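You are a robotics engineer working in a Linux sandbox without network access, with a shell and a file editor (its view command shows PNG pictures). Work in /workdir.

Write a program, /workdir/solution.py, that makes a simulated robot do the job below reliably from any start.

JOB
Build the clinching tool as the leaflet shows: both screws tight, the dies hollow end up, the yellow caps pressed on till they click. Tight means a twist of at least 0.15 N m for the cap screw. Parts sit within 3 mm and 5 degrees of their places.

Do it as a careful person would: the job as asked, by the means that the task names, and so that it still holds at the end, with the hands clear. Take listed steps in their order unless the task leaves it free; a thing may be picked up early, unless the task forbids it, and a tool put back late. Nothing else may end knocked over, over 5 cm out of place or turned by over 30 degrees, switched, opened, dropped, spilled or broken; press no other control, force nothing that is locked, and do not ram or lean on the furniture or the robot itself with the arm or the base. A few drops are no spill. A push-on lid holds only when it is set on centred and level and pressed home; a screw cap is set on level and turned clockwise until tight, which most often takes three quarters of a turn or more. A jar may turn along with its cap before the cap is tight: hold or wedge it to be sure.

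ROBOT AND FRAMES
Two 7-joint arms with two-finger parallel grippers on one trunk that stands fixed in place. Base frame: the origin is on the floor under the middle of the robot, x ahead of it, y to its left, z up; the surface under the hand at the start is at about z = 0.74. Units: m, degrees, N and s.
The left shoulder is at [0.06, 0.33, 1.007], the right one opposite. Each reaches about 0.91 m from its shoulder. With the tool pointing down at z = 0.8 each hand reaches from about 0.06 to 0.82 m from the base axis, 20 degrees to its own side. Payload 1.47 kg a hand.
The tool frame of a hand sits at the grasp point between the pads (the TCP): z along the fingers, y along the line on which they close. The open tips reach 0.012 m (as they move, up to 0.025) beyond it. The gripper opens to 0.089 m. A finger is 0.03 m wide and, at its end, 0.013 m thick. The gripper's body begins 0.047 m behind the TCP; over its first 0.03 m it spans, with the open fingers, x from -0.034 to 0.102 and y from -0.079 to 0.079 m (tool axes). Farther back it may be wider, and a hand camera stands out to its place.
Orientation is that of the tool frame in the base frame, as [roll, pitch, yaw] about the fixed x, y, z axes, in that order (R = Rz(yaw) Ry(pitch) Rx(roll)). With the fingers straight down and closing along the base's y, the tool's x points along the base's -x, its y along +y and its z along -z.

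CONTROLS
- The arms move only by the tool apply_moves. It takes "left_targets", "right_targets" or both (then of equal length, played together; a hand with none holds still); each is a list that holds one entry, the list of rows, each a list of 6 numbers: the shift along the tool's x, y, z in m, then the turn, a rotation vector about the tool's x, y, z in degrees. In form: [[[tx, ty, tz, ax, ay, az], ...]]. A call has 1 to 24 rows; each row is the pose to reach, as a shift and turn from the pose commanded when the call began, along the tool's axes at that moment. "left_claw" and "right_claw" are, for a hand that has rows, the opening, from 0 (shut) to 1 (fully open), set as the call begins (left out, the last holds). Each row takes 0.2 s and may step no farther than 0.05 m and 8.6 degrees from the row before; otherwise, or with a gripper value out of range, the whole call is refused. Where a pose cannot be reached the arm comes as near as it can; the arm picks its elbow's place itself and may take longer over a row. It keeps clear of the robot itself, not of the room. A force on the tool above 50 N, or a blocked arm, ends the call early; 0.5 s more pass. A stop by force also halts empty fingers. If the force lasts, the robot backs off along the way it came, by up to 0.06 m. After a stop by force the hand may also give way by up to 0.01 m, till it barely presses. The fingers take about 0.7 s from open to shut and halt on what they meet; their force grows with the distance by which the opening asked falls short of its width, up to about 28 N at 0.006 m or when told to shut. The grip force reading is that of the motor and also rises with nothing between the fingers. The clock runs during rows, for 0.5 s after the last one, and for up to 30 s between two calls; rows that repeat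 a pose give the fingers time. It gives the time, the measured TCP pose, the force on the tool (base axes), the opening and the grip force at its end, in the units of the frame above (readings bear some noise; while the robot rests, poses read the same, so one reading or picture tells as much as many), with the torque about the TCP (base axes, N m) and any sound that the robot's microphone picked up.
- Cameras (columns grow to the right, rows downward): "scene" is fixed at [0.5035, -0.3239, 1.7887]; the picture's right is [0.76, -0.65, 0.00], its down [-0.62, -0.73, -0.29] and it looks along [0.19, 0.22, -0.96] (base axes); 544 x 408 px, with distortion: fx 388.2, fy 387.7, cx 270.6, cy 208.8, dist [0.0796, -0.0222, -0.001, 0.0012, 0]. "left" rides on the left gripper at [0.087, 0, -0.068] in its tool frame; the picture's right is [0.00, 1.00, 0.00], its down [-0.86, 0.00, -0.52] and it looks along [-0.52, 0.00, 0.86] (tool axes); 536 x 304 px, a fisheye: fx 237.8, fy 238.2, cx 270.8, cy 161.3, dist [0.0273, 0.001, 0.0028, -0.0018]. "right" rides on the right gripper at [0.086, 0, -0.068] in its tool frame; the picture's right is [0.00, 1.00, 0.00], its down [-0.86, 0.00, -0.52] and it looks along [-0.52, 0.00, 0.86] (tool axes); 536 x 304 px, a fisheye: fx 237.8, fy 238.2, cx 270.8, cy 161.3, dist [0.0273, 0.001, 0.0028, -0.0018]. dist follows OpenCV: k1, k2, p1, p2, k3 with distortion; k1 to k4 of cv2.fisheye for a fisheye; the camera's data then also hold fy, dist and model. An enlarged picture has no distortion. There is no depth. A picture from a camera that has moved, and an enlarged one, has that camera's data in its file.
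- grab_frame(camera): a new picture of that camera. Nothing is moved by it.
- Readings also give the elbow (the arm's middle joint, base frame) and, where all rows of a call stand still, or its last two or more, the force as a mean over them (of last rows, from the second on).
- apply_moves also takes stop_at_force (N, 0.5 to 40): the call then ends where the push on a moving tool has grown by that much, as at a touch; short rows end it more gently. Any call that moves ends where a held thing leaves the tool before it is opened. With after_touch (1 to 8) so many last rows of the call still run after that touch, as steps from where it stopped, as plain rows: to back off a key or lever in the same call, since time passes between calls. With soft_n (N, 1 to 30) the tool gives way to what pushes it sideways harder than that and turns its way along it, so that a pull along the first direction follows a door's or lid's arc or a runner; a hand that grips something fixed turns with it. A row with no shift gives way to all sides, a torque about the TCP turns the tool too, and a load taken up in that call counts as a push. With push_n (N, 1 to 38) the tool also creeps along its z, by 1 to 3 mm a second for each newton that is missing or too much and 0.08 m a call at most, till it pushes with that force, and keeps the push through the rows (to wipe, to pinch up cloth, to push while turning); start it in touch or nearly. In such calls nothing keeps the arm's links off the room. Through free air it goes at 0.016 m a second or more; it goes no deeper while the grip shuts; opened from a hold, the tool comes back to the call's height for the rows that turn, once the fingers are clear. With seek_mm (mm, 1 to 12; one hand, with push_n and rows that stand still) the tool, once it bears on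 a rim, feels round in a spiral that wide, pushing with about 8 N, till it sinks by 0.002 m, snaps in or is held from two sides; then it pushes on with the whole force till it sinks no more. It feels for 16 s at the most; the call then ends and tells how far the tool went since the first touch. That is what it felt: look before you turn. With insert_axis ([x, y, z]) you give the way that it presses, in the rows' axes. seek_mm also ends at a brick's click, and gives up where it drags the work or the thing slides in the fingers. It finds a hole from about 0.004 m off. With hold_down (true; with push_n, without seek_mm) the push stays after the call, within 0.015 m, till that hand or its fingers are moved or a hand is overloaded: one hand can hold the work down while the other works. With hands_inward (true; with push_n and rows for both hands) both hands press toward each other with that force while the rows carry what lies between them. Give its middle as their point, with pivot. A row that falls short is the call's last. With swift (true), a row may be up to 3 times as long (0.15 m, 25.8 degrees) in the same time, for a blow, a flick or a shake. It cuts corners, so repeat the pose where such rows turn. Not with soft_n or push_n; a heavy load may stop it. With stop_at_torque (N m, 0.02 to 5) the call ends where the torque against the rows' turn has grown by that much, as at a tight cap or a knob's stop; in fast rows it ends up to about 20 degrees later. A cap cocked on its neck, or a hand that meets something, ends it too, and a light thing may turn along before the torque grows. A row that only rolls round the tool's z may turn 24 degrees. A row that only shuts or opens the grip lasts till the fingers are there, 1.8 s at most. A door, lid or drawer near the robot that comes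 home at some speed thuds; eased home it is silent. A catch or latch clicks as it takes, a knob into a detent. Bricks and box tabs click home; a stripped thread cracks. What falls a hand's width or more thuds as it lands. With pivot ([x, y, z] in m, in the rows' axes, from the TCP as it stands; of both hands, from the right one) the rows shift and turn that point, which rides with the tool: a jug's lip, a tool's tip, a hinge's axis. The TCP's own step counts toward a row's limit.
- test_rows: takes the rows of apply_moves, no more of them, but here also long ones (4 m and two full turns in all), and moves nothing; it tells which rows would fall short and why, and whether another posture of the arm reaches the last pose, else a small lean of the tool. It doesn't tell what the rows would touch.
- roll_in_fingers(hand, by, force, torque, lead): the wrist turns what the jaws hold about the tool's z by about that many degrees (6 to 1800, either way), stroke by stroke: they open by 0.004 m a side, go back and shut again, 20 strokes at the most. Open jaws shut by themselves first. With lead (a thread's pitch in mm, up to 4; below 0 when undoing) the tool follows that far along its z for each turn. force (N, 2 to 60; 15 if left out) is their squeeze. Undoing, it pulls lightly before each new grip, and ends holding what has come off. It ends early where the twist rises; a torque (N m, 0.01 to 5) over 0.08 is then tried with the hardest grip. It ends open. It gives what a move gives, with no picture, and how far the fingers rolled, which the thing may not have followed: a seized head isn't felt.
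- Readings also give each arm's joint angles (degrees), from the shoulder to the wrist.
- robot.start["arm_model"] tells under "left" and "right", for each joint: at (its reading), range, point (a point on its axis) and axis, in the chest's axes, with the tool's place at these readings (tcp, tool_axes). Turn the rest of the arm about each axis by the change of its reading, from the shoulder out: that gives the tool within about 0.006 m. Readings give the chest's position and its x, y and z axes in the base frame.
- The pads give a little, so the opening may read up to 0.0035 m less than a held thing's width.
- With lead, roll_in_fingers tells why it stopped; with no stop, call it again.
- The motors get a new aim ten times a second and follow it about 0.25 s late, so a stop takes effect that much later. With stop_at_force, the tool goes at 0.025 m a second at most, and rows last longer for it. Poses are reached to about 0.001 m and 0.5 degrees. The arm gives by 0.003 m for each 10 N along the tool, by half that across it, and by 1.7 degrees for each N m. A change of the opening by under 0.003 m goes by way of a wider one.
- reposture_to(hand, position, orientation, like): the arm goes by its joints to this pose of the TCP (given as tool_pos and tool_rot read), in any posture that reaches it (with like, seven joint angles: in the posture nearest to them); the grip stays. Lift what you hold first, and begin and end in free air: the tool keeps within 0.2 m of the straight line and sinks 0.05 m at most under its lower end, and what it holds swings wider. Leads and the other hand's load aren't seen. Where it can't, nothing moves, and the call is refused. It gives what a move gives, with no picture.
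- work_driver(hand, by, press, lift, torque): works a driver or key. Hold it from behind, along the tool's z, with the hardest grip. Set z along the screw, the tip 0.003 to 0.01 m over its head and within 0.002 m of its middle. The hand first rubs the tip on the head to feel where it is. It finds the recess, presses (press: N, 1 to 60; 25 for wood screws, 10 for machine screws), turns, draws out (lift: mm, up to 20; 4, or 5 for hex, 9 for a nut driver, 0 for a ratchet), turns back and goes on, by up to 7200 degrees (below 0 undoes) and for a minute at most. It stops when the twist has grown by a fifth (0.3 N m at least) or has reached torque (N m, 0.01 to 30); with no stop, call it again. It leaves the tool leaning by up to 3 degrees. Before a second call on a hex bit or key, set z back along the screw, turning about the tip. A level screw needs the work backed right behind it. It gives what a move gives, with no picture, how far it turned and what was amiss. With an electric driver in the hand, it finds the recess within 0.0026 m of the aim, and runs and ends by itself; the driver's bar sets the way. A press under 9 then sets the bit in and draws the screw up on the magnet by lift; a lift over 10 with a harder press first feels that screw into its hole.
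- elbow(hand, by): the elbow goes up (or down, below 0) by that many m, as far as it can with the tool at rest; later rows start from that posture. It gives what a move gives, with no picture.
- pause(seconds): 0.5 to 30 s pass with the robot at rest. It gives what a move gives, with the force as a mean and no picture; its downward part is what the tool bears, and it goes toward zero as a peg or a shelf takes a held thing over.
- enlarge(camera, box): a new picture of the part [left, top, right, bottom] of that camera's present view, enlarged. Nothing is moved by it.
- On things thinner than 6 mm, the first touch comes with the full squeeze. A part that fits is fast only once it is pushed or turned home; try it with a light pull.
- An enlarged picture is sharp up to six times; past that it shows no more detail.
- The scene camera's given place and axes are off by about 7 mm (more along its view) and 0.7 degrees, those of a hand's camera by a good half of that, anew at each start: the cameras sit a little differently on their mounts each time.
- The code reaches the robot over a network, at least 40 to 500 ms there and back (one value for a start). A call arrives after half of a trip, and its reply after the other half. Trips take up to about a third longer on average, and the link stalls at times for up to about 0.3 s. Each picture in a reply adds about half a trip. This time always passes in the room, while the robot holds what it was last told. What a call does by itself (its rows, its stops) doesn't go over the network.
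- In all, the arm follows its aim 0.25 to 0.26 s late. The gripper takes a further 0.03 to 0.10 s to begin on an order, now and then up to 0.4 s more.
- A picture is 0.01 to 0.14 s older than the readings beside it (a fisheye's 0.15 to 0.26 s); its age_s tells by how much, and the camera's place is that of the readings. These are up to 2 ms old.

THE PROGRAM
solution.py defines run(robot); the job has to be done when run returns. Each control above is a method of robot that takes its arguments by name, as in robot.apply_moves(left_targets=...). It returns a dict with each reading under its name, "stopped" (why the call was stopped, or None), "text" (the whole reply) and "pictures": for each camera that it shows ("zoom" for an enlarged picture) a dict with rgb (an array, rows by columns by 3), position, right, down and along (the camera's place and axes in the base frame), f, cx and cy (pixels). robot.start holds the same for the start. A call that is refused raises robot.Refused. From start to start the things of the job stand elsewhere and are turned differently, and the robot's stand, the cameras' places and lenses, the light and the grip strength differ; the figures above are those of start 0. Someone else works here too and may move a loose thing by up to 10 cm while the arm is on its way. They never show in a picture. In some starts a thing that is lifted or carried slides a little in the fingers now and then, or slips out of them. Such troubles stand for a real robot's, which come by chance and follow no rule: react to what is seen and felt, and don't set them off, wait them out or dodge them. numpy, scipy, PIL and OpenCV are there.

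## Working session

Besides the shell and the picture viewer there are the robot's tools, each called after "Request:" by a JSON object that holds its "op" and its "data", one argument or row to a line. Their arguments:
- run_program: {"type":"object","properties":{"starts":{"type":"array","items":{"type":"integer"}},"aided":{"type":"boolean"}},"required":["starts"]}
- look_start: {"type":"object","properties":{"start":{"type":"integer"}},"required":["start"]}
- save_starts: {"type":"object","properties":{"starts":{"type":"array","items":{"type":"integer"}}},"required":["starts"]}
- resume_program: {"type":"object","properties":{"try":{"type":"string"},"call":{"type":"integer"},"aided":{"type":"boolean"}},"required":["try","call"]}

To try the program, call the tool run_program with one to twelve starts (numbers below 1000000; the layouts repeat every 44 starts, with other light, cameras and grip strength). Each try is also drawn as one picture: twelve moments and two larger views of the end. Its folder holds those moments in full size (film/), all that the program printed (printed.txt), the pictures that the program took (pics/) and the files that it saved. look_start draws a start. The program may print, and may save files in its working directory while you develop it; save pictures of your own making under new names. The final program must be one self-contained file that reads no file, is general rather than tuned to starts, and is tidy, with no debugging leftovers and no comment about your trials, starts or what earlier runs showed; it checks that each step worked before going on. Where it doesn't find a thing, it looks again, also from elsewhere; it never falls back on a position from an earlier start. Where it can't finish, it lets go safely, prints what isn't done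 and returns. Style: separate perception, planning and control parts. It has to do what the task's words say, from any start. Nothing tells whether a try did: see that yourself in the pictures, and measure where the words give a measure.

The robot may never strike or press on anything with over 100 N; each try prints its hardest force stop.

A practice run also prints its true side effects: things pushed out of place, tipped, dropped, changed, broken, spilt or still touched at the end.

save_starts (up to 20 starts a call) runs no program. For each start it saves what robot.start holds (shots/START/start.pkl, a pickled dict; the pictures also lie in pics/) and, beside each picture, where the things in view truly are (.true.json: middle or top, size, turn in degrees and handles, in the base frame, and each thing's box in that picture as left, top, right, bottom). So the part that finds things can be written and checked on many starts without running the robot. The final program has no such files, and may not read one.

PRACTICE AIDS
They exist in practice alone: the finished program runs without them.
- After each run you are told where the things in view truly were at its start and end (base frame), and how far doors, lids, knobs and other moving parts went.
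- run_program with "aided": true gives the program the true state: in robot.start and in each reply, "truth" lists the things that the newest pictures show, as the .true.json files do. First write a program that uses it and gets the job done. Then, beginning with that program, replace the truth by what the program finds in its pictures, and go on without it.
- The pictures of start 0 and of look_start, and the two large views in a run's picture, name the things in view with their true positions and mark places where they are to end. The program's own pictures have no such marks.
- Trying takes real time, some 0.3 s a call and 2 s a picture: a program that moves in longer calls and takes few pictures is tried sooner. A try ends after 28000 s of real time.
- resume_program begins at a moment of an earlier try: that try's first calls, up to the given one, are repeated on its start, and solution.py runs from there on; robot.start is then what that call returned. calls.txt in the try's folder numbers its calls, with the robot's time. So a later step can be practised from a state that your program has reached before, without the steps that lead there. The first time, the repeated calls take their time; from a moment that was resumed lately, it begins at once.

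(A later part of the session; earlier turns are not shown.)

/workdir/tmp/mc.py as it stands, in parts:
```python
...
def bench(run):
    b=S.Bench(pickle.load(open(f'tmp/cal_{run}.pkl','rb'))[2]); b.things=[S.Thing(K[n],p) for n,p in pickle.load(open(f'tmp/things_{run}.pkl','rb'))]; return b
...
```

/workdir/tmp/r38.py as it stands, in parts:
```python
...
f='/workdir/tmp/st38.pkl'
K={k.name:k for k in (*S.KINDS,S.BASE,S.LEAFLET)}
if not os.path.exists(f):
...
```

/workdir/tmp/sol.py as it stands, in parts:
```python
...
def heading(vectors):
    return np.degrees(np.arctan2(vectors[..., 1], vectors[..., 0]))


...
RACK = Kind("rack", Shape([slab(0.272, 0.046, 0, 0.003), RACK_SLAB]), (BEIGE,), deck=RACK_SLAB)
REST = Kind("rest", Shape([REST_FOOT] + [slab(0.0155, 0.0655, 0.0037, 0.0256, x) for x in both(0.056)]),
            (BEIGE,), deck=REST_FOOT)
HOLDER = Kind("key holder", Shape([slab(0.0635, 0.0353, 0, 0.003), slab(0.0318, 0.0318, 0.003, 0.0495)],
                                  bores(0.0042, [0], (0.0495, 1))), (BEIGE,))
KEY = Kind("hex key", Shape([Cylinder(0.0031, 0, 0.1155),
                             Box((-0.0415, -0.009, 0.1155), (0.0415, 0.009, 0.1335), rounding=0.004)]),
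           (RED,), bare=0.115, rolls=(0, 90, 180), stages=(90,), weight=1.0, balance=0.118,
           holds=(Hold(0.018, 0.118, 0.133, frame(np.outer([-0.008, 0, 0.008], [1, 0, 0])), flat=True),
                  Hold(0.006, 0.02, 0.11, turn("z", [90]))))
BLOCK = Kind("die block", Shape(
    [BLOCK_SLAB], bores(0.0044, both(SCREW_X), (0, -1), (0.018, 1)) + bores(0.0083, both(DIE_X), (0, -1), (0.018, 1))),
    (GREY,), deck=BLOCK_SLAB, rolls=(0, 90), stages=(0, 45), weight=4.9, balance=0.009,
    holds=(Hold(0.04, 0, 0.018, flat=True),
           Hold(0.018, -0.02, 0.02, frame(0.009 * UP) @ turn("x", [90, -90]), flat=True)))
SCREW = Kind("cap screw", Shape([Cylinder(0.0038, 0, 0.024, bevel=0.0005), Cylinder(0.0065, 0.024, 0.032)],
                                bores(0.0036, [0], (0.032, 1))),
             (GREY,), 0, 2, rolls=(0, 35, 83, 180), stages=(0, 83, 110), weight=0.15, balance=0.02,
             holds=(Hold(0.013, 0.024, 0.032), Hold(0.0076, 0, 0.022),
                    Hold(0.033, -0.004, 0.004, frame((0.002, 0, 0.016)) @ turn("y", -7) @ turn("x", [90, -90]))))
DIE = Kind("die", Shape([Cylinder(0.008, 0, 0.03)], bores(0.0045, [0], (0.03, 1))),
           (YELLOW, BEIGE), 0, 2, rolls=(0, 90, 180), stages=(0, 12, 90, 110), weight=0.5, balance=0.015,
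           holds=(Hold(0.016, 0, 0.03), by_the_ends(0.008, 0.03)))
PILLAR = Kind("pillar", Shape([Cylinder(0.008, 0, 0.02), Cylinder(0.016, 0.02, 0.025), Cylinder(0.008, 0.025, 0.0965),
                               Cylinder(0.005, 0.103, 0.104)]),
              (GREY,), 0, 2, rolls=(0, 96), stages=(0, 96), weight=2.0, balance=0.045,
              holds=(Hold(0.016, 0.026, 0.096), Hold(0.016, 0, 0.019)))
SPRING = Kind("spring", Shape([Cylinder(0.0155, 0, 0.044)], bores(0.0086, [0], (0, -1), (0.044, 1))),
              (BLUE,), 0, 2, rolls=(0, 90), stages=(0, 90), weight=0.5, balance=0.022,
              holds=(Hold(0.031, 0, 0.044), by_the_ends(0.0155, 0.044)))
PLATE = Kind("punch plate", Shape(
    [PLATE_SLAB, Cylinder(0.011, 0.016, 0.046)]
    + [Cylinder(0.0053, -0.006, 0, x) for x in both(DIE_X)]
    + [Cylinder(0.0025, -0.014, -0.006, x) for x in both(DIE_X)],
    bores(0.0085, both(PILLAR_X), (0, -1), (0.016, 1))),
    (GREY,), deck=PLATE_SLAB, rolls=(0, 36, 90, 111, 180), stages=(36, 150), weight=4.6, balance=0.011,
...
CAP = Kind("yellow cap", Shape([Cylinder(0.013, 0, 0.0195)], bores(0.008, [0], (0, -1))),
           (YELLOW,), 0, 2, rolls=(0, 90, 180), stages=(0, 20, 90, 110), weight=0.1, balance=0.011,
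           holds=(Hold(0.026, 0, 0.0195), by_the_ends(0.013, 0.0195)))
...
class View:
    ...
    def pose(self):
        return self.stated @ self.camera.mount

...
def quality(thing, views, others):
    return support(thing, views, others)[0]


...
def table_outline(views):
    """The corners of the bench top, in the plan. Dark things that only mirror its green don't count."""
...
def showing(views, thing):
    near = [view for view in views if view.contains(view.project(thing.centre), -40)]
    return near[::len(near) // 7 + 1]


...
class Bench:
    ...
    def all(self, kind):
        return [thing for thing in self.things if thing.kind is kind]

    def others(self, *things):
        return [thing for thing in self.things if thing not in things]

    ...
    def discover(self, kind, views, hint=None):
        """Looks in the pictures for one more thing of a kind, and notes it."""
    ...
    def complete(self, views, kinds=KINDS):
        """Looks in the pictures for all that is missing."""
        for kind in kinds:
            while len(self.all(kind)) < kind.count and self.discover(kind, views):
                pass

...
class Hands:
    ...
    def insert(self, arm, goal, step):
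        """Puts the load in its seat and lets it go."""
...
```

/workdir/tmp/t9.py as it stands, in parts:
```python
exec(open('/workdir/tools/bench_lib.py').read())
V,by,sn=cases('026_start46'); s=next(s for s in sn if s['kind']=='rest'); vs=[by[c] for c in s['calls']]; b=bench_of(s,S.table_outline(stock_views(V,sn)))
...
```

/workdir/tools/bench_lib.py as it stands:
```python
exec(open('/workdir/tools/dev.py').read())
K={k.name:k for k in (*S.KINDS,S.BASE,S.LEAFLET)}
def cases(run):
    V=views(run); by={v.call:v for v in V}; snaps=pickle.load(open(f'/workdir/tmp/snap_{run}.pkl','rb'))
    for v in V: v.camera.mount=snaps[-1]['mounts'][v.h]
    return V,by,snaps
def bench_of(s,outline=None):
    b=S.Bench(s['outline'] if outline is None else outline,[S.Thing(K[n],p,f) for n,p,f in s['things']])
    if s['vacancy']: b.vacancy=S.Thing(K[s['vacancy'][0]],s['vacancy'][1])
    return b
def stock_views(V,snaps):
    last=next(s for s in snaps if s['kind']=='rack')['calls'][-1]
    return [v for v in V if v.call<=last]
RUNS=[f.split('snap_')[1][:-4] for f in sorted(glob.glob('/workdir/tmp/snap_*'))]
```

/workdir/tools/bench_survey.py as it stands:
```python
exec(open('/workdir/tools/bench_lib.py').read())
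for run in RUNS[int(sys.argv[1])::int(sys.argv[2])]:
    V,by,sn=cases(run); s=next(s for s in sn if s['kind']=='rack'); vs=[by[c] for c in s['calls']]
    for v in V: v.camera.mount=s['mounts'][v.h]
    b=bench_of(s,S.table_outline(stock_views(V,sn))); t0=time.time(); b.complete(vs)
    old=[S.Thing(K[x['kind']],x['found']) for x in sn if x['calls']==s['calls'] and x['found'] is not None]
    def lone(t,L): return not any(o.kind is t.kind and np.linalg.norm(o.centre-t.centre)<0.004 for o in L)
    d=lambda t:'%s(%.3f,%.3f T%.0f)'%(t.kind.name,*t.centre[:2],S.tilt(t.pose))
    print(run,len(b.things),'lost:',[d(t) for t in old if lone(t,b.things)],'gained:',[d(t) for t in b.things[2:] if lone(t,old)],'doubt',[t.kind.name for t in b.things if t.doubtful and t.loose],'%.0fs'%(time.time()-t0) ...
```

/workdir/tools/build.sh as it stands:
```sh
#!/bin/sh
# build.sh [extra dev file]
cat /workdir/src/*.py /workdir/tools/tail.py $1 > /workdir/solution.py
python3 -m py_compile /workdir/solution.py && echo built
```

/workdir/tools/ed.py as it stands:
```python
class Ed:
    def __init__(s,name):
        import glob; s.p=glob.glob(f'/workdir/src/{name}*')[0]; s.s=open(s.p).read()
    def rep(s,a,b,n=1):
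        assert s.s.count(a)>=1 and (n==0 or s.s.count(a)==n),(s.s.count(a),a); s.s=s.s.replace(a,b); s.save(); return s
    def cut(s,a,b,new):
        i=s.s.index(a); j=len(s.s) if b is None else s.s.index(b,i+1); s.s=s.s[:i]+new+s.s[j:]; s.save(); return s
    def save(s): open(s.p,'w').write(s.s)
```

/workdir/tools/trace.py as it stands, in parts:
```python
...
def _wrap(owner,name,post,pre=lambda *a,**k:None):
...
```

View /workdir/tmp/a.png

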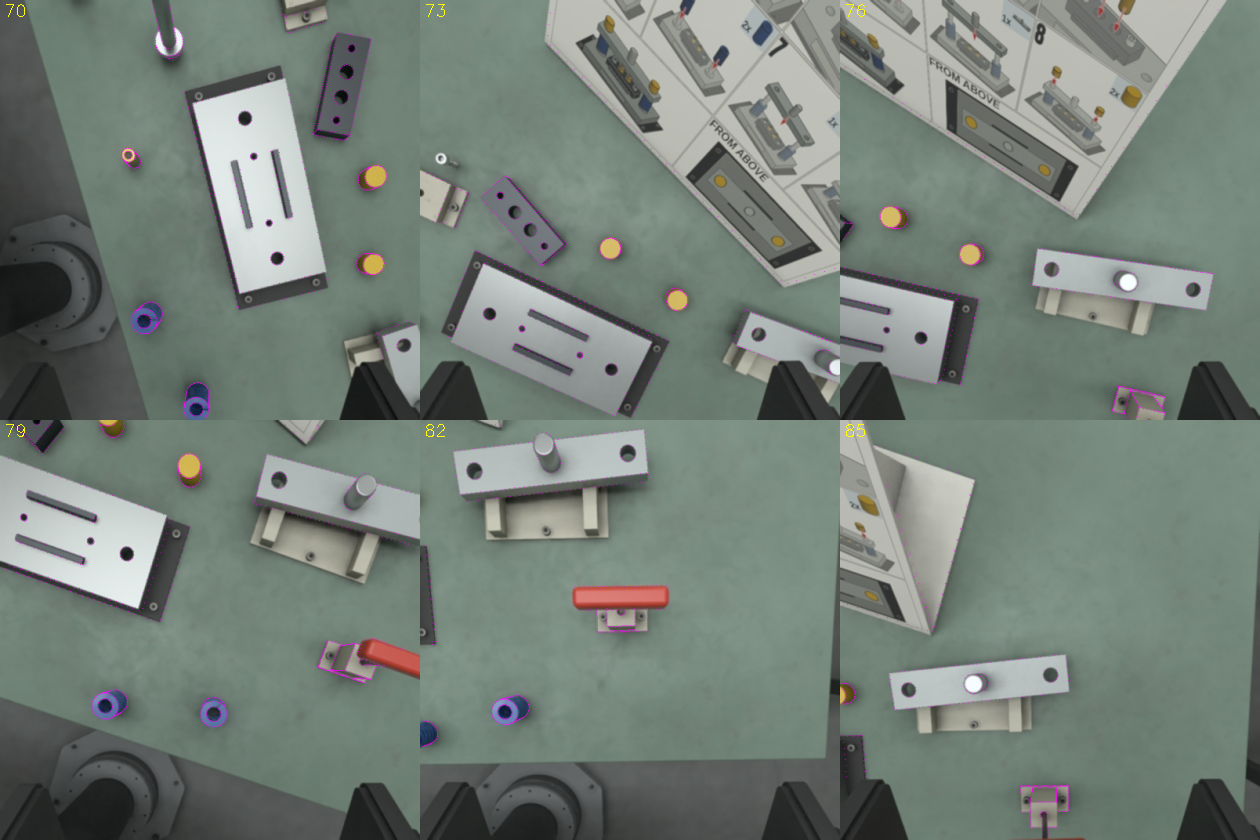

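```bash
cd /workdir && cat > tmp/t10.py <<'EOF'
exec(open('/workdir/tools/bench_lib.py').read())
for run in RUNS[int(sys.argv[1])::2]:
    V,by,sn=cases(run); s=next(s for s in sn if s['kind']=='rest'); vs=[by[c] for c in s['calls']]
    b=bench_of([x for x in sn if x['calls']==s['calls']][-1],S.table_outline(stock_views(V,sn))); base=b.all(S.BASE)[0]; out=[]
    d=lambda t:'none' if t is None else '%s y%.0f q%.2f'%(((t.centre-base.centre)[:2]*1000).round(),S.heading(t.pose[:3,0])%180,S.quality(t,S.showing(vs,t),b.others(t)))
    for kind in (S.REST,S.RACK):
        old=(b.all(kind) or [None])[0]; o=d(old)
        if old: b.things.remove(old)
        out.append('%s: %s -> %s'%(kind.name,o,d(b.discover(kind,vs))))
    print(run.replace('_start','_'),*out,flush=True)
EOF
export OMP_NUM_THREADS=1 OPENBLAS_NUM_THREADS=1; python3 -c "exec(open('tools/dev.py').read())"
(python3 tmp/t10.py 0 > tmp/c0.txt 2>&1 &  python3 tmp/t10.py 1 > tmp/c1.txt 2>&1; wait); cat tmp/c0.txt tmp/c1.txt
```

```text
025_1 rest: [ 100. -290.] y90 q0.86 -> [ 100. -290.] y90 q0.86 rack: [100. 310.] y90 q0.79 -> [100. 310.] y90 q0.80
026_46 rest: none -> [ 100. -290.] y90 q0.87 rack: [100. 310.] y90 q0.86 -> [100. 310.] y90 q0.85
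026_55 rest: [ 100. -290.] y90 q0.86 -> [ 100. -290.] y90 q0.86 rack: [100. 310.] y90 q0.87 -> [100. 310.] y90 q0.87
028_22 rest: [ 100. -290.] y90 q0.86 -> [ 100. -290.] y90 q0.86 rack: [100. 310.] y90 q0.85 -> [100. 310.] y90 q0.85
030_44 rest: [ 100. -290.] y90 q0.92 -> [ 100. -290.] y90 q0.92 rack: [100. 310.] y90 q0.88 -> [100. 310.] y90 q0.88
030_66 rest: [ 100. -290.] y90 q0.81 -> [ 100. -290.] y90 q0.81 rack: [100. 310.] y90 q0.85 -> [100. 310.] y90 q0.85
032_141 rest: [ 100. -290.] y90 q0.80 -> [ 100. -290.] y90 q0.80 rack: [100. 310.] y90 q0.85 -> [100. 310.] y90 q0.85
035_22 rest: [ 100. -290.] y90 q0.87 -> [ 100. -290.] y90 q0.87 rack: [100. 310.] y90 q0.87 -> [100. 310.] y90 q0.87
035_57 rest: [ 100. -290.] y90 q0.87 -> [ 100. -290.] y90 q0.87 rack: [100. 310.] y90 q0.85 -> [100. 310.] y90 q0.85
025_9 rest: [ 100. -290.] y90 q0.87 -> [ 100. -290.] y90 q0.87 rack: [100. 310.] y90 q0.87 -> [100. 310.] y90 q0.87
026_50 rest: [ 100. -290.] y90 q0.88 -> [ 100. -290.] y90 q0.88 rack: [100. 310.] y90 q0.87 -> [100. 310.] y90 q0.87
026_62 rest: [ 100. -290.] y90 q0.87 -> [ 100. -290.] y90 q0.87 rack: [100. 310.] y90 q0.83 -> [100. 310.] y90 q0.83
029_57 rest: [ 100. -290.] y90 q0.87 -> [ 100. -290.] y90 q0.87 rack: [100. 310.] y90 q0.87 -> [100. 310.] y90 q0.88
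030_53 rest: [ 100. -290.] y90 q0.85 -> [ 100. -290.] y90 q0.85 rack: [100. 310.] y90 q0.86 -> [100. 310.] y90 q0.86
032_135 rest: [ 100. -290.] y90 q0.84 -> [ 100. -290.] y90 q0.83 rack: [100. 310.] y90 q0.88 -> [100. 310.] y90 q0.87
032_145 rest: [ 100. -290.] y90 q0.86 -> [ 100. -290.] y90 q0.86 rack: [100. 310.] y90 q0.83 -> [100. 310.] y90 q0.83
035_38 rest: [ 100. -290.] y90 q0.81 -> [ 100. -290.] y90 q0.81 rack: [100. 310.] y90 q0.86 -> [100. 310.] y90 q0.86
035_9 rest: [ 100. -290.] y90 q0.86 -> [ 100. -290.] y90 q0.86 rack: [100. 310.] y90 q0.84 -> [100. 310.] y90 q0.84
```

```bash
cd /workdir && python3 - <<'EOF'
import sys; sys.path.insert(0,'tools')
from ed import Ed
Ed('b_').rep('''PARTS = KEY, PLATE, BLOCK, SPRING, PILLAR, CAP, DIE, SCREW
KINDS = RACK, REST, HOLDER, *PARTS
''','''FIXTURES = RACK, REST, HOLDER
PARTS = KEY, PLATE, BLOCK, SPRING, PILLAR, CAP, DIE, SCREW
''')
Ed('d_').rep("def complete(self, views, kinds=KINDS):","def complete(self, views, kinds):").rep('"""Looks in the pictures for all that is missing."""','"""Looks in the pictures for all that is missing of some kinds."""')
Ed('g_').rep("        self.bench.complete(close + survey)\n","        self.bench.complete(close + survey, FIXTURES + PARTS + FIXTURES)    # parts may hide much of a fixture\n")
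EOF
grep -n "KINDS" src/*.py; sed -i 's/\*S\.KINDS/*S.FIXTURES,*S.PARTS/' tools/*.py tmp/r38.py; sed -i 's/b.complete(vs)/b.complete(vs,S.FIXTURES+S.PARTS)/' tools/bench_survey.py
cat >> tools/trace.py <<'EOF'
_wrap(Bench,'unexplained',lambda r,p,s,v,*a:'%d views '%len(v)+' '.join('(%.2f,%.2f)'%tuple(q[:2]) for q in r))
EOF
tools/build.sh tools/trace.py
```

```text
built
```

Request:
{"op": "run_program", "data": {
  "starts": [57,9,38,46,35,44,145,62]
}}

```text
start 57: the program ran to its end; ended at 1657 s after 913 calls; force stops 0; side effects: none; picture: runs/036_start57/film.png
truly, at the start (base frame, m): die block middle [0.656, 0.365, 0.749], turned 179.0 degrees; clinch die middle [0.323, 0.293, 0.755], turned 49.0 degrees; guide pillar middle [0.382, 0.335, 0.792], turned -113.0 degrees; die spring middle [0.299, -0.272, 0.762], turned 83.0 degrees; clinch die middle [0.517, 0.118, 0.755], turned -86.0 degrees; guide pillar middle [0.384, 0.455, 0.792], turned 2.0 degrees; die spring middle [0.309, 0.058, 0.762], turned -4.0 degrees; punch plate middle [0.593, -0.169, 0.766], turned 110.0 degrees; cap screw middle [0.502, 0.103, 0.745], turned -94.0 degrees; stop cap middle [0.289, -0.042, 0.75], turned 72.0 degrees; cap screw middle [0.344, 0.096, 0.745], turned -57.0 degrees; stop cap middle [0.501, 0.034, 0.75], turned 135.0 degrees; t-handle hex key middle [0.39, -0.332, 0.811], turned -90.0 degrees
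truly, at the end (base frame, m): die block middle [0.42, 0.05, 0.774], turned 90.0 degrees; clinch die middle [0.42, 0.063, 0.78], turned -5.0 degrees; guide pillar middle [0.42, -0.034, 0.797], turned -162.0 degrees; die spring middle [0.421, 0.134, 0.792], turned -7.0 degrees; clinch die middle [0.421, 0.036, 0.78], turned -51.0 degrees; guide pillar middle [0.42, 0.134, 0.797], turned -57.0 degrees; die spring middle [0.421, -0.034, 0.792], turned -21.0 degrees; punch plate middle [0.421, 0.05, 0.83], turned 90.0 degrees; cap screw middle [0.42, 0.09, 0.775], turned -30.0 degrees; stop cap middle [0.42, 0.134, 0.844], turned 103.0 degrees; cap screw middle [0.42, 0.01, 0.775], turned -71.0 degrees; stop cap middle [0.42, -0.034, 0.844], turned 163.0 degrees; t-handle hex key middle [0.391, -0.33, 0.811], turned -90.0 degrees
Trying to fit cap screw 2 of 2: the cap screw has slipped out of the fingers.
Trying to fit die 2 of 2: the die has slipped out of the fingers.
Trying to fit spring 2 of 2: the spring has slipped out of the fingers.
The clinching tool is built, with both screws at 0.38 N m or more.

start 9: the program ran to its end; ended at 1168 s after 637 calls; force stops 0; side effects: none; picture: runs/036_start9/film.png
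truly, at the start (base frame, m): die block middle [0.403, 0.193, 0.749], turned -6.0 degrees; clinch die middle [0.356, 0.313, 0.755], turned 6.0 degrees; guide pillar middle [0.417, 0.279, 0.792], turned 18.0 degrees; die spring middle [0.659, -0.184, 0.762], turned -115.0 degrees; clinch die middle [0.443, 0.341, 0.755], turned -57.0 degrees; guide pillar middle [0.388, 0.371, 0.792], turned -64.0 degrees; die spring middle [0.37, -0.151, 0.762], turned -51.0 degrees; punch plate middle [0.584, -0.396, 0.766], turned 171.0 degrees; cap screw middle [0.53, 0.24, 0.745], turned 84.0 degrees; stop cap middle [0.383, -0.26, 0.75], turned -139.0 degrees; cap screw middle [0.736, 0.313, 0.756], turned 106.0 degrees; stop cap middle [0.504, -0.212, 0.75], turned 146.0 degrees; t-handle hex key middle [0.44, -0.382, 0.811], turned -90.0 degrees; leaflet middle [0.831, -0.055, 0.873], turned -85.0 degrees
truly, at the end (base frame, m): die block middle [0.47, 0.001, 0.774], turned -90.0 degrees; clinch die middle [0.47, -0.014, 0.78], turned 1.0 degrees; guide pillar middle [0.47, -0.084, 0.797], turned -37.0 degrees; die spring middle [0.47, 0.084, 0.792], turned -74.0 degrees; clinch die middle [0.47, 0.014, 0.78], turned -165.0 degrees; guide pillar middle [0.47, 0.084, 0.797], turned -87.0 degrees; die spring middle [0.47, -0.085, 0.792], turned -47.0 degrees; punch plate middle [0.471, 0.0, 0.83], turned -90.0 degrees; cap screw middle [0.47, -0.04, 0.775], turned 46.0 degrees; stop cap middle [0.47, 0.084, 0.844], turned -137.0 degrees; cap screw middle [0.47, 0.04, 0.775], turned 36.0 degrees; stop cap middle [0.47, -0.084, 0.844], turned 147.0 degrees; t-handle hex key middle [0.441, -0.38, 0.811], turned -90.0 degrees
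Trying to fit die block 1 of 1: the die block has slipped out of the fingers.
The clinching tool is built, with both screws at 0.36 N m or more.

start 38: the program ran to its end; ended at 983 s after 578 calls; force stops 0; side effects: none; picture: runs/036_start38/film.png
truly, at the start (base frame, m): die block middle [0.449, 0.265, 0.749], turned 118.0 degrees; clinch die middle [0.433, 0.543, 0.755], turned -154.0 degrees; guide pillar middle [0.325, 0.353, 0.792], turned -165.0 degrees; die spring middle [0.326, 0.031, 0.762], turned -149.0 degrees; clinch die middle [0.739, 0.404, 0.755], turned -113.0 degrees; guide pillar middle [0.466, 0.408, 0.792], turned 96.0 degrees; die spring middle [0.359, -0.032, 0.762], turned 33.0 degrees; punch plate middle [0.541, -0.336, 0.776], turned -103.0 degrees; cap screw middle [0.697, 0.359, 0.756], turned 11.0 degrees; stop cap middle [0.49, -0.155, 0.75], turned -55.0 degrees; cap screw middle [0.587, 0.045, 0.756], turned -46.0 degrees; stop cap middle [0.299, -0.157, 0.75], turned -111.0 degrees; t-handle hex key middle [0.44, -0.332, 0.811], turned -90.0 degrees
truly, at the end (base frame, m): die block middle [0.47, 0.05, 0.774], turned 90.0 degrees; clinch die middle [0.47, 0.065, 0.78], turned 27.0 degrees; guide pillar middle [0.47, -0.034, 0.797], turned 171.0 degrees; die spring middle [0.47, 0.135, 0.792], turned -142.0 degrees; clinch die middle [0.47, 0.036, 0.78], turned -139.0 degrees; guide pillar middle [0.47, 0.134, 0.797], turned 44.0 degrees; die spring middle [0.47, -0.034, 0.792], turned 30.0 degrees; punch plate middle [0.47, 0.05, 0.83], turned -90.0 degrees; cap screw middle [0.47, 0.09, 0.775], turned -90.0 degrees; stop cap middle [0.47, -0.034, 0.844], turned -44.0 degrees; cap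 screw middle [0.47, 0.01, 0.775], turned -53.0 degrees; stop cap middle [0.47, 0.134, 0.844], turned -75.0 degrees; t-handle hex key middle [0.44, -0.328, 0.811], turned -90.0 degrees
Trying to fit die block 1 of 1: the die block could not be gripped.
Trying to fit die 2 of 2: the die has slipped out of the fingers.
The clinching tool is built, with both screws at 0.37 N m or more.

start 46: the program ran to its end; ended at 1699 s after 937 calls; force stops 0; side effects: none; picture: runs/036_start46/film.png
truly, at the start (base frame, m): die block middle [0.742, 0.144, 0.749], turned 66.0 degrees; clinch die middle [0.478, 0.127, 0.755], turned -79.0 degrees; guide pillar middle [0.47, 0.332, 0.792], turned -138.0 degrees; die spring middle [0.445, -0.066, 0.762], turned -10.0 degrees; clinch die middle [0.885, 0.371, 0.755], turned -98.0 degrees; guide pillar middle [0.556, 0.236, 0.792], turned 135.0 degrees; die spring middle [0.477, -0.19, 0.762], turned -19.0 degrees; punch plate middle [0.75, -0.257, 0.782], turned 95.0 degrees; cap screw middle [0.769, 0.253, 0.756], turned -7.0 degrees; stop cap middle [0.758, 0.032, 0.75], turned -34.0 degrees; cap screw middle [0.783, 0.323, 0.756], turned -88.0 degrees; stop cap middle [0.736, -0.072, 0.75], turned -151.0 degrees; t-handle hex key middle [0.59, -0.332, 0.811], turned -90.0 degrees
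truly, at the end (base frame, m): die block middle [0.62, 0.051, 0.774], turned -90.0 degrees; clinch die middle [0.62, 0.036, 0.78], turned -142.0 degrees; guide pillar middle [0.62, 0.134, 0.797], turned -168.0 degrees; die spring middle [0.62, -0.033, 0.792], turned -57.0 degrees; clinch die middle [0.62, 0.065, 0.78], turned -153.0 degrees; guide pillar middle [0.62, -0.034, 0.797], turned 104.0 degrees; die spring middle [0.62, 0.135, 0.792], turned 40.0 degrees; punch plate middle [0.62, 0.05, 0.83], turned 90.0 degrees; stop cap middle [0.62, 0.134, 0.844], turned -30.0 degrees; stop cap middle [0.62, -0.034, 0.844], turned -142.0 degrees; t-handle hex key middle [0.591, -0.331, 0.811], turned -90.0 degrees
Trying to fit cap screw 2 of 2: the cap screw has slipped out of the fingers.
Trying to tighten the screws: the key cannot be turned in this grip.
Trying to tighten the screws: the key cannot be turned in this grip.
Trying to fit spring 2 of 2: the spring is not where it was.
Trying to fit punch plate 1 of 1: the punch plate has slipped out of the fingers.
The clinching tool is built, with both screws at 0.34 N m or more.

start 35: the program ran to its end; ended at 1259 s after 731 calls; force stops 0; side effects: none; picture: runs/036_start35/film.png
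truly, at the start (base frame, m): die block middle [0.581, 0.287, 0.749], turned -111.0 degrees; clinch die middle [0.576, 0.501, 0.755], turned 174.0 degrees; guide pillar middle [0.569, 0.385, 0.792], turned 156.0 degrees; die spring middle [0.519, 0.08, 0.762], turned -60.0 degrees; clinch die middle [0.798, 0.289, 0.755], turned 87.0 degrees; guide pillar middle [0.458, 0.208, 0.792], turned -59.0 degrees; die spring middle [0.564, -0.227, 0.762], turned 171.0 degrees; punch plate middle [0.541, -0.041, 0.776], turned 171.0 degrees; cap screw middle [0.796, 0.108, 0.756], turned 98.0 degrees; stop cap middle [0.716, -0.081, 0.75], turned 130.0 degrees; cap screw middle [0.816, 0.345, 0.756], turned -138.0 degrees; stop cap middle [0.765, 0.005, 0.75], turned 115.0 degrees; t-handle hex key middle [0.59, -0.332, 0.811], turned -90.0 degrees
truly, at the end (base frame, m): die block middle [0.62, 0.05, 0.774], turned -90.0 degrees; clinch die middle [0.621, 0.064, 0.78], turned 58.0 degrees; guide pillar middle [0.62, 0.134, 0.797], turned 107.0 degrees; die spring middle [0.62, -0.035, 0.792], turned -118.0 degrees; clinch die middle [0.621, 0.036, 0.78], turned 129.0 degrees; guide pillar middle [0.62, -0.034, 0.797], turned -93.0 degrees; die spring middle [0.62, 0.135, 0.792], turned 175.0 degrees; punch plate middle [0.62, 0.05, 0.83], turned -90.0 degrees; cap screw middle [0.62, 0.01, 0.775], turned 58.0 degrees; stop cap middle [0.62, -0.034, 0.844], turned 169.0 degrees; cap screw middle [0.62, 0.09, 0.775], turned 168.0 degrees; stop cap middle [0.62, 0.134, 0.844], turned 125.0 degrees; t-handle hex key middle [0.59, -0.331, 0.811], turned -90.0 degrees
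Trying to fit die 2 of 2: the die could not be gripped.
Trying to fit punch plate 1 of 1: the punch plate has slipped out of the fingers.
Trying to fit punch plate 1 of 1: the punch plate has slipped out of the fingers.
The clinching tool is built, with both screws at 0.36 N m or more.

start 44: the program ran to its end; ended at 1560 s after 944 calls; force stops 0; side effects: none; picture: runs/036_start44/film.png
truly, at the start (base frame, m): die block middle [0.709, 0.284, 0.749], turned -107.0 degrees; clinch die middle [0.575, 0.173, 0.755], turned -177.0 degrees; guide pillar middle [0.598, 0.07, 0.792], turned 39.0 degrees; die spring middle [0.598, -0.274, 0.762], turned 130.0 degrees; clinch die middle [0.603, -0.035, 0.755], turned -15.0 degrees; guide pillar middle [0.6, 0.272, 0.792], turned 131.0 degrees; die spring middle [0.592, -0.166, 0.762], turned -144.0 degrees; punch plate middle [0.847, -0.218, 0.77], turned 67.0 degrees; cap screw middle [0.889, 0.193, 0.756], turned -172.0 degrees; stop cap middle [0.637, -0.33, 0.75], turned -5.0 degrees; cap screw middle [0.765, 0.029, 0.756], turned -69.0 degrees; stop cap middle [0.588, -0.502, 0.75], turned 59.0 degrees
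truly, at the end (base frame, m): die block middle [0.72, -0.151, 0.774], turned -90.0 degrees; clinch die middle [0.72, -0.137, 0.78], turned -145.0 degrees; guide pillar middle [0.72, -0.234, 0.797], turned 11.0 degrees; die spring middle [0.72, -0.234, 0.792], turned 129.0 degrees; clinch die middle [0.72, -0.165, 0.78], turned 53.0 degrees; guide pillar middle [0.72, -0.066, 0.797], turned 103.0 degrees; die spring middle [0.72, -0.067, 0.792], turned -161.0 degrees; punch plate middle [0.72, -0.151, 0.83], turned 90.0 degrees; cap screw middle [0.72, -0.11, 0.775], turned 132.0 degrees; stop cap middle [0.72, -0.234, 0.844], turned -19.0 degrees; cap screw middle [0.72, -0.19, 0.775], turned -110.0 degrees; stop cap middle [0.72, -0.066, 0.844], turned 47.0 degrees; t-handle hex key middle [0.691, -0.53, 0.811], turned -90.0 degrees
Trying to tighten the screws: the key cannot be turned in this grip.
Trying to tighten the screws: a screw does not come tight.
The clinching tool is built, with both screws at 0.33 N m or more.

start 145: the program ran to its end; ended at 1522 s after 794 calls; force stops 0; side effects: none; picture: runs/036_start145/film.png
truly, at the start (base frame, m): die block middle [0.656, 0.365, 0.749], turned 179.0 degrees; clinch die middle [0.323, 0.293, 0.755], turned 49.0 degrees; guide pillar middle [0.382, 0.335, 0.792], turned -113.0 degrees; die spring middle [0.299, -0.272, 0.762], turned 83.0 degrees; clinch die middle [0.517, 0.118, 0.755], turned -86.0 degrees; guide pillar middle [0.384, 0.455, 0.792], turned 2.0 degrees; die spring middle [0.309, 0.058, 0.762], turned -4.0 degrees; punch plate middle [0.593, -0.169, 0.766], turned 110.0 degrees; cap screw middle [0.502, 0.103, 0.745], turned -94.0 degrees; stop cap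 middle [0.289, -0.042, 0.75], turned 72.0 degrees; cap screw middle [0.344, 0.096, 0.745], turned -57.0 degrees; stop cap middle [0.501, 0.034, 0.75], turned 135.0 degrees; t-handle hex key middle [0.39, -0.332, 0.811], turned -90.0 degrees
truly, at the end (base frame, m): die block middle [0.42, 0.05, 0.774], turned 90.0 degrees; clinch die middle [0.42, 0.064, 0.78], turned 114.0 degrees; guide pillar middle [0.42, -0.034, 0.797], turned -161.0 degrees; die spring middle [0.421, 0.134, 0.792], turned -123.0 degrees; clinch die middle [0.42, 0.036, 0.78], turned -60.0 degrees; guide pillar middle [0.42, 0.134, 0.797], turned -58.0 degrees; die spring middle [0.42, -0.034, 0.792], turned -13.0 degrees; punch plate middle [0.42, 0.05, 0.83], turned 90.0 degrees; cap screw middle [0.42, 0.09, 0.775], turned -109.0 degrees; stop cap middle [0.42, -0.034, 0.844], turned -93.0 degrees; cap screw middle [0.42, 0.01, 0.775], turned -70.0 degrees; stop cap middle [0.42, 0.134, 0.844], turned -171.0 degrees; t-handle hex key middle [0.391, -0.33, 0.811], turned 91.0 degrees
Trying to put the key back: the hex key has slipped out of the fingers.
The clinching tool is built, with both screws at 0.33 N m or more.

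start 62: the program ran to its end; ended at 2066 s after 1147 calls; force stops 0; side effects: die die0 on the floor; picture: runs/036_start62/film.png
truly, at the start (base frame, m): die block middle [0.283, 0.091, 0.749], turned 11.0 degrees; clinch die middle [0.241, 0.25, 0.755], turned 133.0 degrees; guide pillar middle [0.364, 0.3, 0.792], turned 68.0 degrees; die spring middle [0.4, -0.246, 0.762], turned 48.0 degrees; clinch die middle [0.344, 0.22, 0.755], turned 138.0 degrees; guide pillar middle [0.432, 0.381, 0.792], turned 49.0 degrees; die spring middle [0.283, -0.028, 0.762], turned -61.0 degrees; punch plate middle [0.463, -0.172, 0.76], turned -179.0 degrees; cap screw middle [0.49, 0.302, 0.756], turned -95.0 degrees; stop cap middle [0.59, -0.189, 0.75], turned -9.0 degrees; cap screw middle [0.487, -0.053, 0.756], turned 39.0 degrees; stop cap middle [0.284, -0.249, 0.75], turned 42.0 degrees; t-handle hex key middle [0.39, -0.382, 0.811], turned -90.0 degrees
truly, at the end (base frame, m): die block middle [0.42, 0.001, 0.774], turned 90.0 degrees; clinch die middle [0.827, 0.258, 0.008], turned 90.0 degrees; guide pillar middle [0.364, 0.3, 0.792], turned 68.0 degrees; die spring middle [0.4, -0.246, 0.762], turned 48.0 degrees; clinch die middle [0.42, -0.013, 0.78], turned 123.0 degrees; guide pillar middle [0.432, 0.381, 0.792], turned 49.0 degrees; die spring middle [0.283, -0.028, 0.762], turned -61.0 degrees; punch plate middle [0.463, -0.172, 0.76], turned -179.0 degrees; cap screw middle [0.42, 0.04, 0.775], turned -161.0 degrees; stop cap middle [0.59, -0.189, 0.75], turned -9.0 degrees; cap screw middle [0.42, -0.04, 0.775], turned -29.0 degrees; stop cap middle [0.284, -0.249, 0.75], turned 42.0 degrees; t-handle hex key middle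 [0.39, -0.381, 0.811], turned -90.0 degrees
Trying to fit die 2 of 2: the die has slipped out of the fingers.
Stopped: a die could not be found. Not done: fit die 2 of 2, fit pillar 1 of 2, fit pillar 2 of 2, fit spring 1 of 2, fit spring 2 of 2, fit punch plate 1 of 1, fit yellow cap 1 of 2, fit yellow cap 2 of 2, check the finished tool.
```

```bash
cd /workdir; ls; wc -l src/*.py; ls runs | tail -20; md5sum solution.py tmp/final_034.py
```

```text
__pycache__
pics
runs
shots
solution.py
src
start0
tmp
tools
   280 src/a_geometry.py
   194 src/b_models.py
   612 src/c_perception.py
   136 src/d_bench.py
   391 src/e_planning.py
   214 src/f_arm.py
   167 src/g_eyes.py
   209 src/h_hands.py
    77 src/i_screws.py
   208 src/j_job.py
  2488 total
034_start36
034_start37
034_start38
034_start39
034_start40
034_start41
034_start42
034_start43
035_start22
035_start38
035_start57
035_start9
036_start145
036_start35
036_start38
036_start44
036_start46
036_start57
036_start62
036_start9
4a2e196c6be92d27323c0a9fae434b41  solution.py
8dffc5231ee7a9a21cbc935d183b461a  tmp/final_034.py
```

```bash
cd /workdir; cat runs/036_start62/printed.txt | head -80; ls runs/036_start62; cat tools/dev.py
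```

```text
Trying to fit die 2 of 2: the die has slipped out of the fingers.
Stopped: a die could not be found. Not done: fit die 2 of 2, fit pillar 1 of 2, fit pillar 2 of 2, fit spring 1 of 2, fit spring 2 of 2, fit punch plate 1 of 1, fit yellow cap 1 of 2, fit yellow cap 2 of 2, check the finished tool.
calls.txt
film
film.png
pics
printed.txt
rec.pkl
solution.py
trace.txt
import sys,glob,pickle,json,time,types
import numpy as np, cv2
sys.path.insert(0,'/workdir/tools')
def source(): return ''.join(open(f).read() for f in sorted(glob.glob('/workdir/src/*.py')))
import os
if open('/workdir/tmp/sol.py').read()!=source(): open('/workdir/tmp/sol.py.%d'%os.getpid(),'w').write(source()); os.replace('/workdir/tmp/sol.py.%d'%os.getpid(),'/workdir/tmp/sol.py')
sys.path.insert(0,'/workdir/tmp')
import sol as S
from scipy.spatial.transform import Rotation as Rot
np.set_printoptions(precision=4,suppress=True,linewidth=170)
def tool(r,h): return S.frame(r[h+'_tool_pos'],Rot.from_euler('xyz',r[h+'_tool_rot'],degrees=True).as_matrix())
def oldviews(run,cams=None):
    cams=cams or {h:S.Camera() for h in ('left','right')}; out=[]
    for e in pickle.load(open(f'/workdir/runs/{run}/log.pkl','rb')):
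        if e[0]=='pic' and e[1]!='scene':
            _,h,tag,pic,r=e; v=S.View(pic,cams[h],tool(r,h),r[h+'_finger_gap']); v.tag=tag; v.h=h; out.append(v)
    return out
PAL=np.array([[0,90,0],[160,160,160],[150,200,255],[0,255,255],[255,60,0],[0,0,255]],np.uint8)
def pic(v,things=(),sc=1,others=None):
    im=cv2.resize(np.clip(255*(v.image[...,::-1]/64/255)**0.8,0,255).astype(np.uint8),None,fx=sc,fy=sc,interpolation=cv2.INTER_CUBIC if sc>1 else cv2.INTER_AREA)
    for t in things:
        for u in v.outline(t,[o for o in (things if others is None else others) if o is not t])[1]:
            a,b=np.round((u+0.5)*sc-0.5).astype(int)
            if sc>=2: cv2.circle(im,(a,b),1,(255,0,255),-1)
            else: im[min(b,im.shape[0]-1),min(a,im.shape[1]-1)]=(255,0,255)
    return im
def crop(v,t,things=(),size=260,pad=1.4):
    c=v.project(t.centre); r=int(max(12,pad*t.kind.shape.radius*v.focal/np.linalg.norm(t.centre-S.origin(v.pose)))); sc=size/(2*r)
    M=np.array([[sc,0,size/2-c[0]*sc],[0,sc,size/2-c[1]*sc]])
    im=cv2.warpAffine(np.clip(255*(v.image[...,::-1]/64/255)**0.8,0,255).astype(np.uint8),M,(size,size),flags=cv2.INTER_CUBIC)
    for u in v.outline(t,[o for o in things if o is not t])[1]: cv2.circle(im,tuple(np.round(M@[*u,1]).astype(int)),1,(255,0,255),-1)
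    return im
def sheet(ims,cols,name='/workdir/tmp/a.png'):
    ims=list(ims)
    while len(ims)%cols: ims.append(ims[0]*0)
    cv2.imwrite(name,np.vstack([np.hstack(ims[i:i+cols]) for i in range(0,len(ims),cols)]))
def truth(s):
    th={}
    for c in ['scene','left','right']:
        for t in json.load(open(f'/workdir/shots/{s}/pics/000_{c}.true.json'))['things']: th[(t['name'],tuple(t['centre']))]=t
    return list(th.values())
class Refused(Exception): pass
def load(run):
    d=glob.glob(f'/workdir/runs/{run}*')[0] if not glob.glob(f'/workdir/runs/{run}') else f'/workdir/runs/{run}'
    start,log=pickle.load(open(d+'/rec.pkl','rb'))
    files=sorted(glob.glob(d+'/pics/*_zoom.png'),key=lambda f:int(f.split('/')[-1].split('_')[0])); k=0
    for n,kw,r in log:
        if files and isinstance(r,dict) and 'zoom' in r.get('pictures',{}):
            r['pictures']['zoom']['rgb']=cv2.imread(files[k])[...,::-1]; k+=1
    return start,log
def views(run):
    """all views of a run, with fresh cameras"""
    start,log=load(run); cams={h:S.Camera() for h in('left','right')}; last=start; out=[]
    for i,(n,kw,r) in enumerate(log):
        if n=='enlarge':
            h=kw['camera']; v=S.View(r['pictures']['zoom'],cams[h],tool(last,h),last[h+'_finger_gap']); v.h=h; v.call=i+1; v.clock=last['clock']; v.truth=r.get('truth'); out.append(v)
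        elif isinstance(r,dict) and 'left_tool_pos' in r: last=r
    return out
def stock(run):
    """overview + calibration as the program does"""
    V=views(run); b=S.Bench(S.table_outline(V[:2])); b.discover(S.LEAFLET,V[:2]); base=b.discover(S.BASE,V[:2])
    S.calibrate(base,[v for v in V[2:22] if v.contains(v.project(base.centre))],[],[(24,16,10,6,3,2),(10,6,3,2),(3,2,2)]); return V,b,base
class Replay:
    def __init__(s,run,upto=None):
        s.start,s.log=load(run); s.i=0; s.Refused=Refused; s.upto=upto or len(s.log)
    def __getattr__(s,name):
        def call(**kw):
            if s.i>=s.upto: raise KeyboardInterrupt('end')
            n,k,r=s.log[s.i]; s.i+=1
            if n!=name: raise KeyboardInterrupt(f'diverged at {s.i}: {n} vs {name}')
            if isinstance(r,str): raise Refused(r)
            return r
        return call
NAMES={'die block':'die block','clinch die':'die','guide pillar':'pillar','die spring':'spring','punch plate':'punch plate','cap screw':'cap screw','stop cap':'yellow cap','t-handle hex key':'hex key'}
def compare(things,tr,qs=None):
    out=[]
    for t in things:
        if not t.kind.holds: continue
        c=[x for x in tr if NAMES.get(x['name'])==t.kind.name]
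        x=min(c,key=lambda x:np.linalg.norm(t.centre-x['centre'])); e=(t.centre-x['centre'])*1000
        out.append('%s %s%.1f%s T%.0f/%d'%(t.kind.name.split()[-1][:5],'' if qs is None else 'q%.2f '%qs[id(t)],np.linalg.norm(e),'!!' if np.linalg.norm(e)>4 else '',S.tilt(t.pose),x['tilt']))
    return ' | '.join(out)
import os
def cached(run):
    f=f'/workdir/tmp/cal_{run}.pkl'
    if not os.path.exists(f):
        V,b,base=stock(run)
        pickle.dump(({h:next(v.camera.mount for v in V if v.h==h) for h in('left','right')},[(t.kind.name,t.pose) for t in b.things],b.outline),open(f,'wb'))
    m,th,o=pickle.load(open(f,'rb')); V=views(run)
    for v in V: v.camera.mount=m[v.h]
    b=S.Bench(o); K={k.name:k for k in (*S.FIXTURES,*S.PARTS,S.BASE,S.LEAFLET)}
    b.things=[S.Thing(K[n],p) for n,p in th]
    return V,b,b.all(S.BASE)[0]
def calls(run,a,b,L=None):
    start,log=L or load(run)
    for i in range(a,b+1):
        n,kw,r=log[i-1]
        if isinstance(r,str): print(i,n,'REFUSED',r[:150]); continue
        if 'left_tool_pos' not in r: print(i,n,{k:str(v)[:80] for k,v in r.items() if 'short' in k}); continue
        h='left' if 'left_targets' in kw or kw.get('hand')=='left' else 'right'; T=tool(r,h)
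        o=' '.join('%s=%s'%(k.replace('stop_at_','').replace(h+'_',''),np.round(v,2)) for k,v in kw.items() if 'targets' not in k and k not in('hand','position','orientation','like','pivot'))
        print(i,'%.0f'%r['clock'],h[0],n[:3],len(kw.get(h+'_targets',[[]])[0]),'%.4f %.4f %.4f'%tuple(T[:3,3]),'F%.1f %.1f %.1f'%tuple(r[h+'_wrist_force']),'Tz%.2f'%r[h+'_ft_torque'][2],'g%.1f/%.0f'%(r[h+'_finger_gap']*1000,r[h+'_grasp_force']),o,(r['stopped'] or '').split('): ')[-1][:40],r.get('heard',''))
def truething(v,kind,near=None):
    c=[t for t in v.truth if NAMES.get(t['name'])==kind.name]
    near=S.mapped(v.tool,[0,0,0.04]) if near is None else near
    x=min(c,key=lambda t:np.linalg.norm(np.subtract(t['centre'],near)))
    P=S.turn('z',x['yaw']); return S.Thing(kind,S.shifted(P,np.array(x['centre'])-S.mapped(P,kind.shape.centre)))
def thumb(v,things=(),size=400):
    im=pic(v,things,1); h,w=im.shape[:2]; s=size/max(h,w)
    im=cv2.resize(im,None,fx=s,fy=s,interpolation=cv2.INTER_AREA); o=np.zeros((size,size,3),np.uint8); o[:im.shape[0],:im.shape[1]]=im[:size,:size]
    cv2.putText(o,str(v.call),(4,16),0,0.55,(0,255,255),1); return o
def at(V,c): return min(V,key=lambda v:abs(v.call-c))
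```

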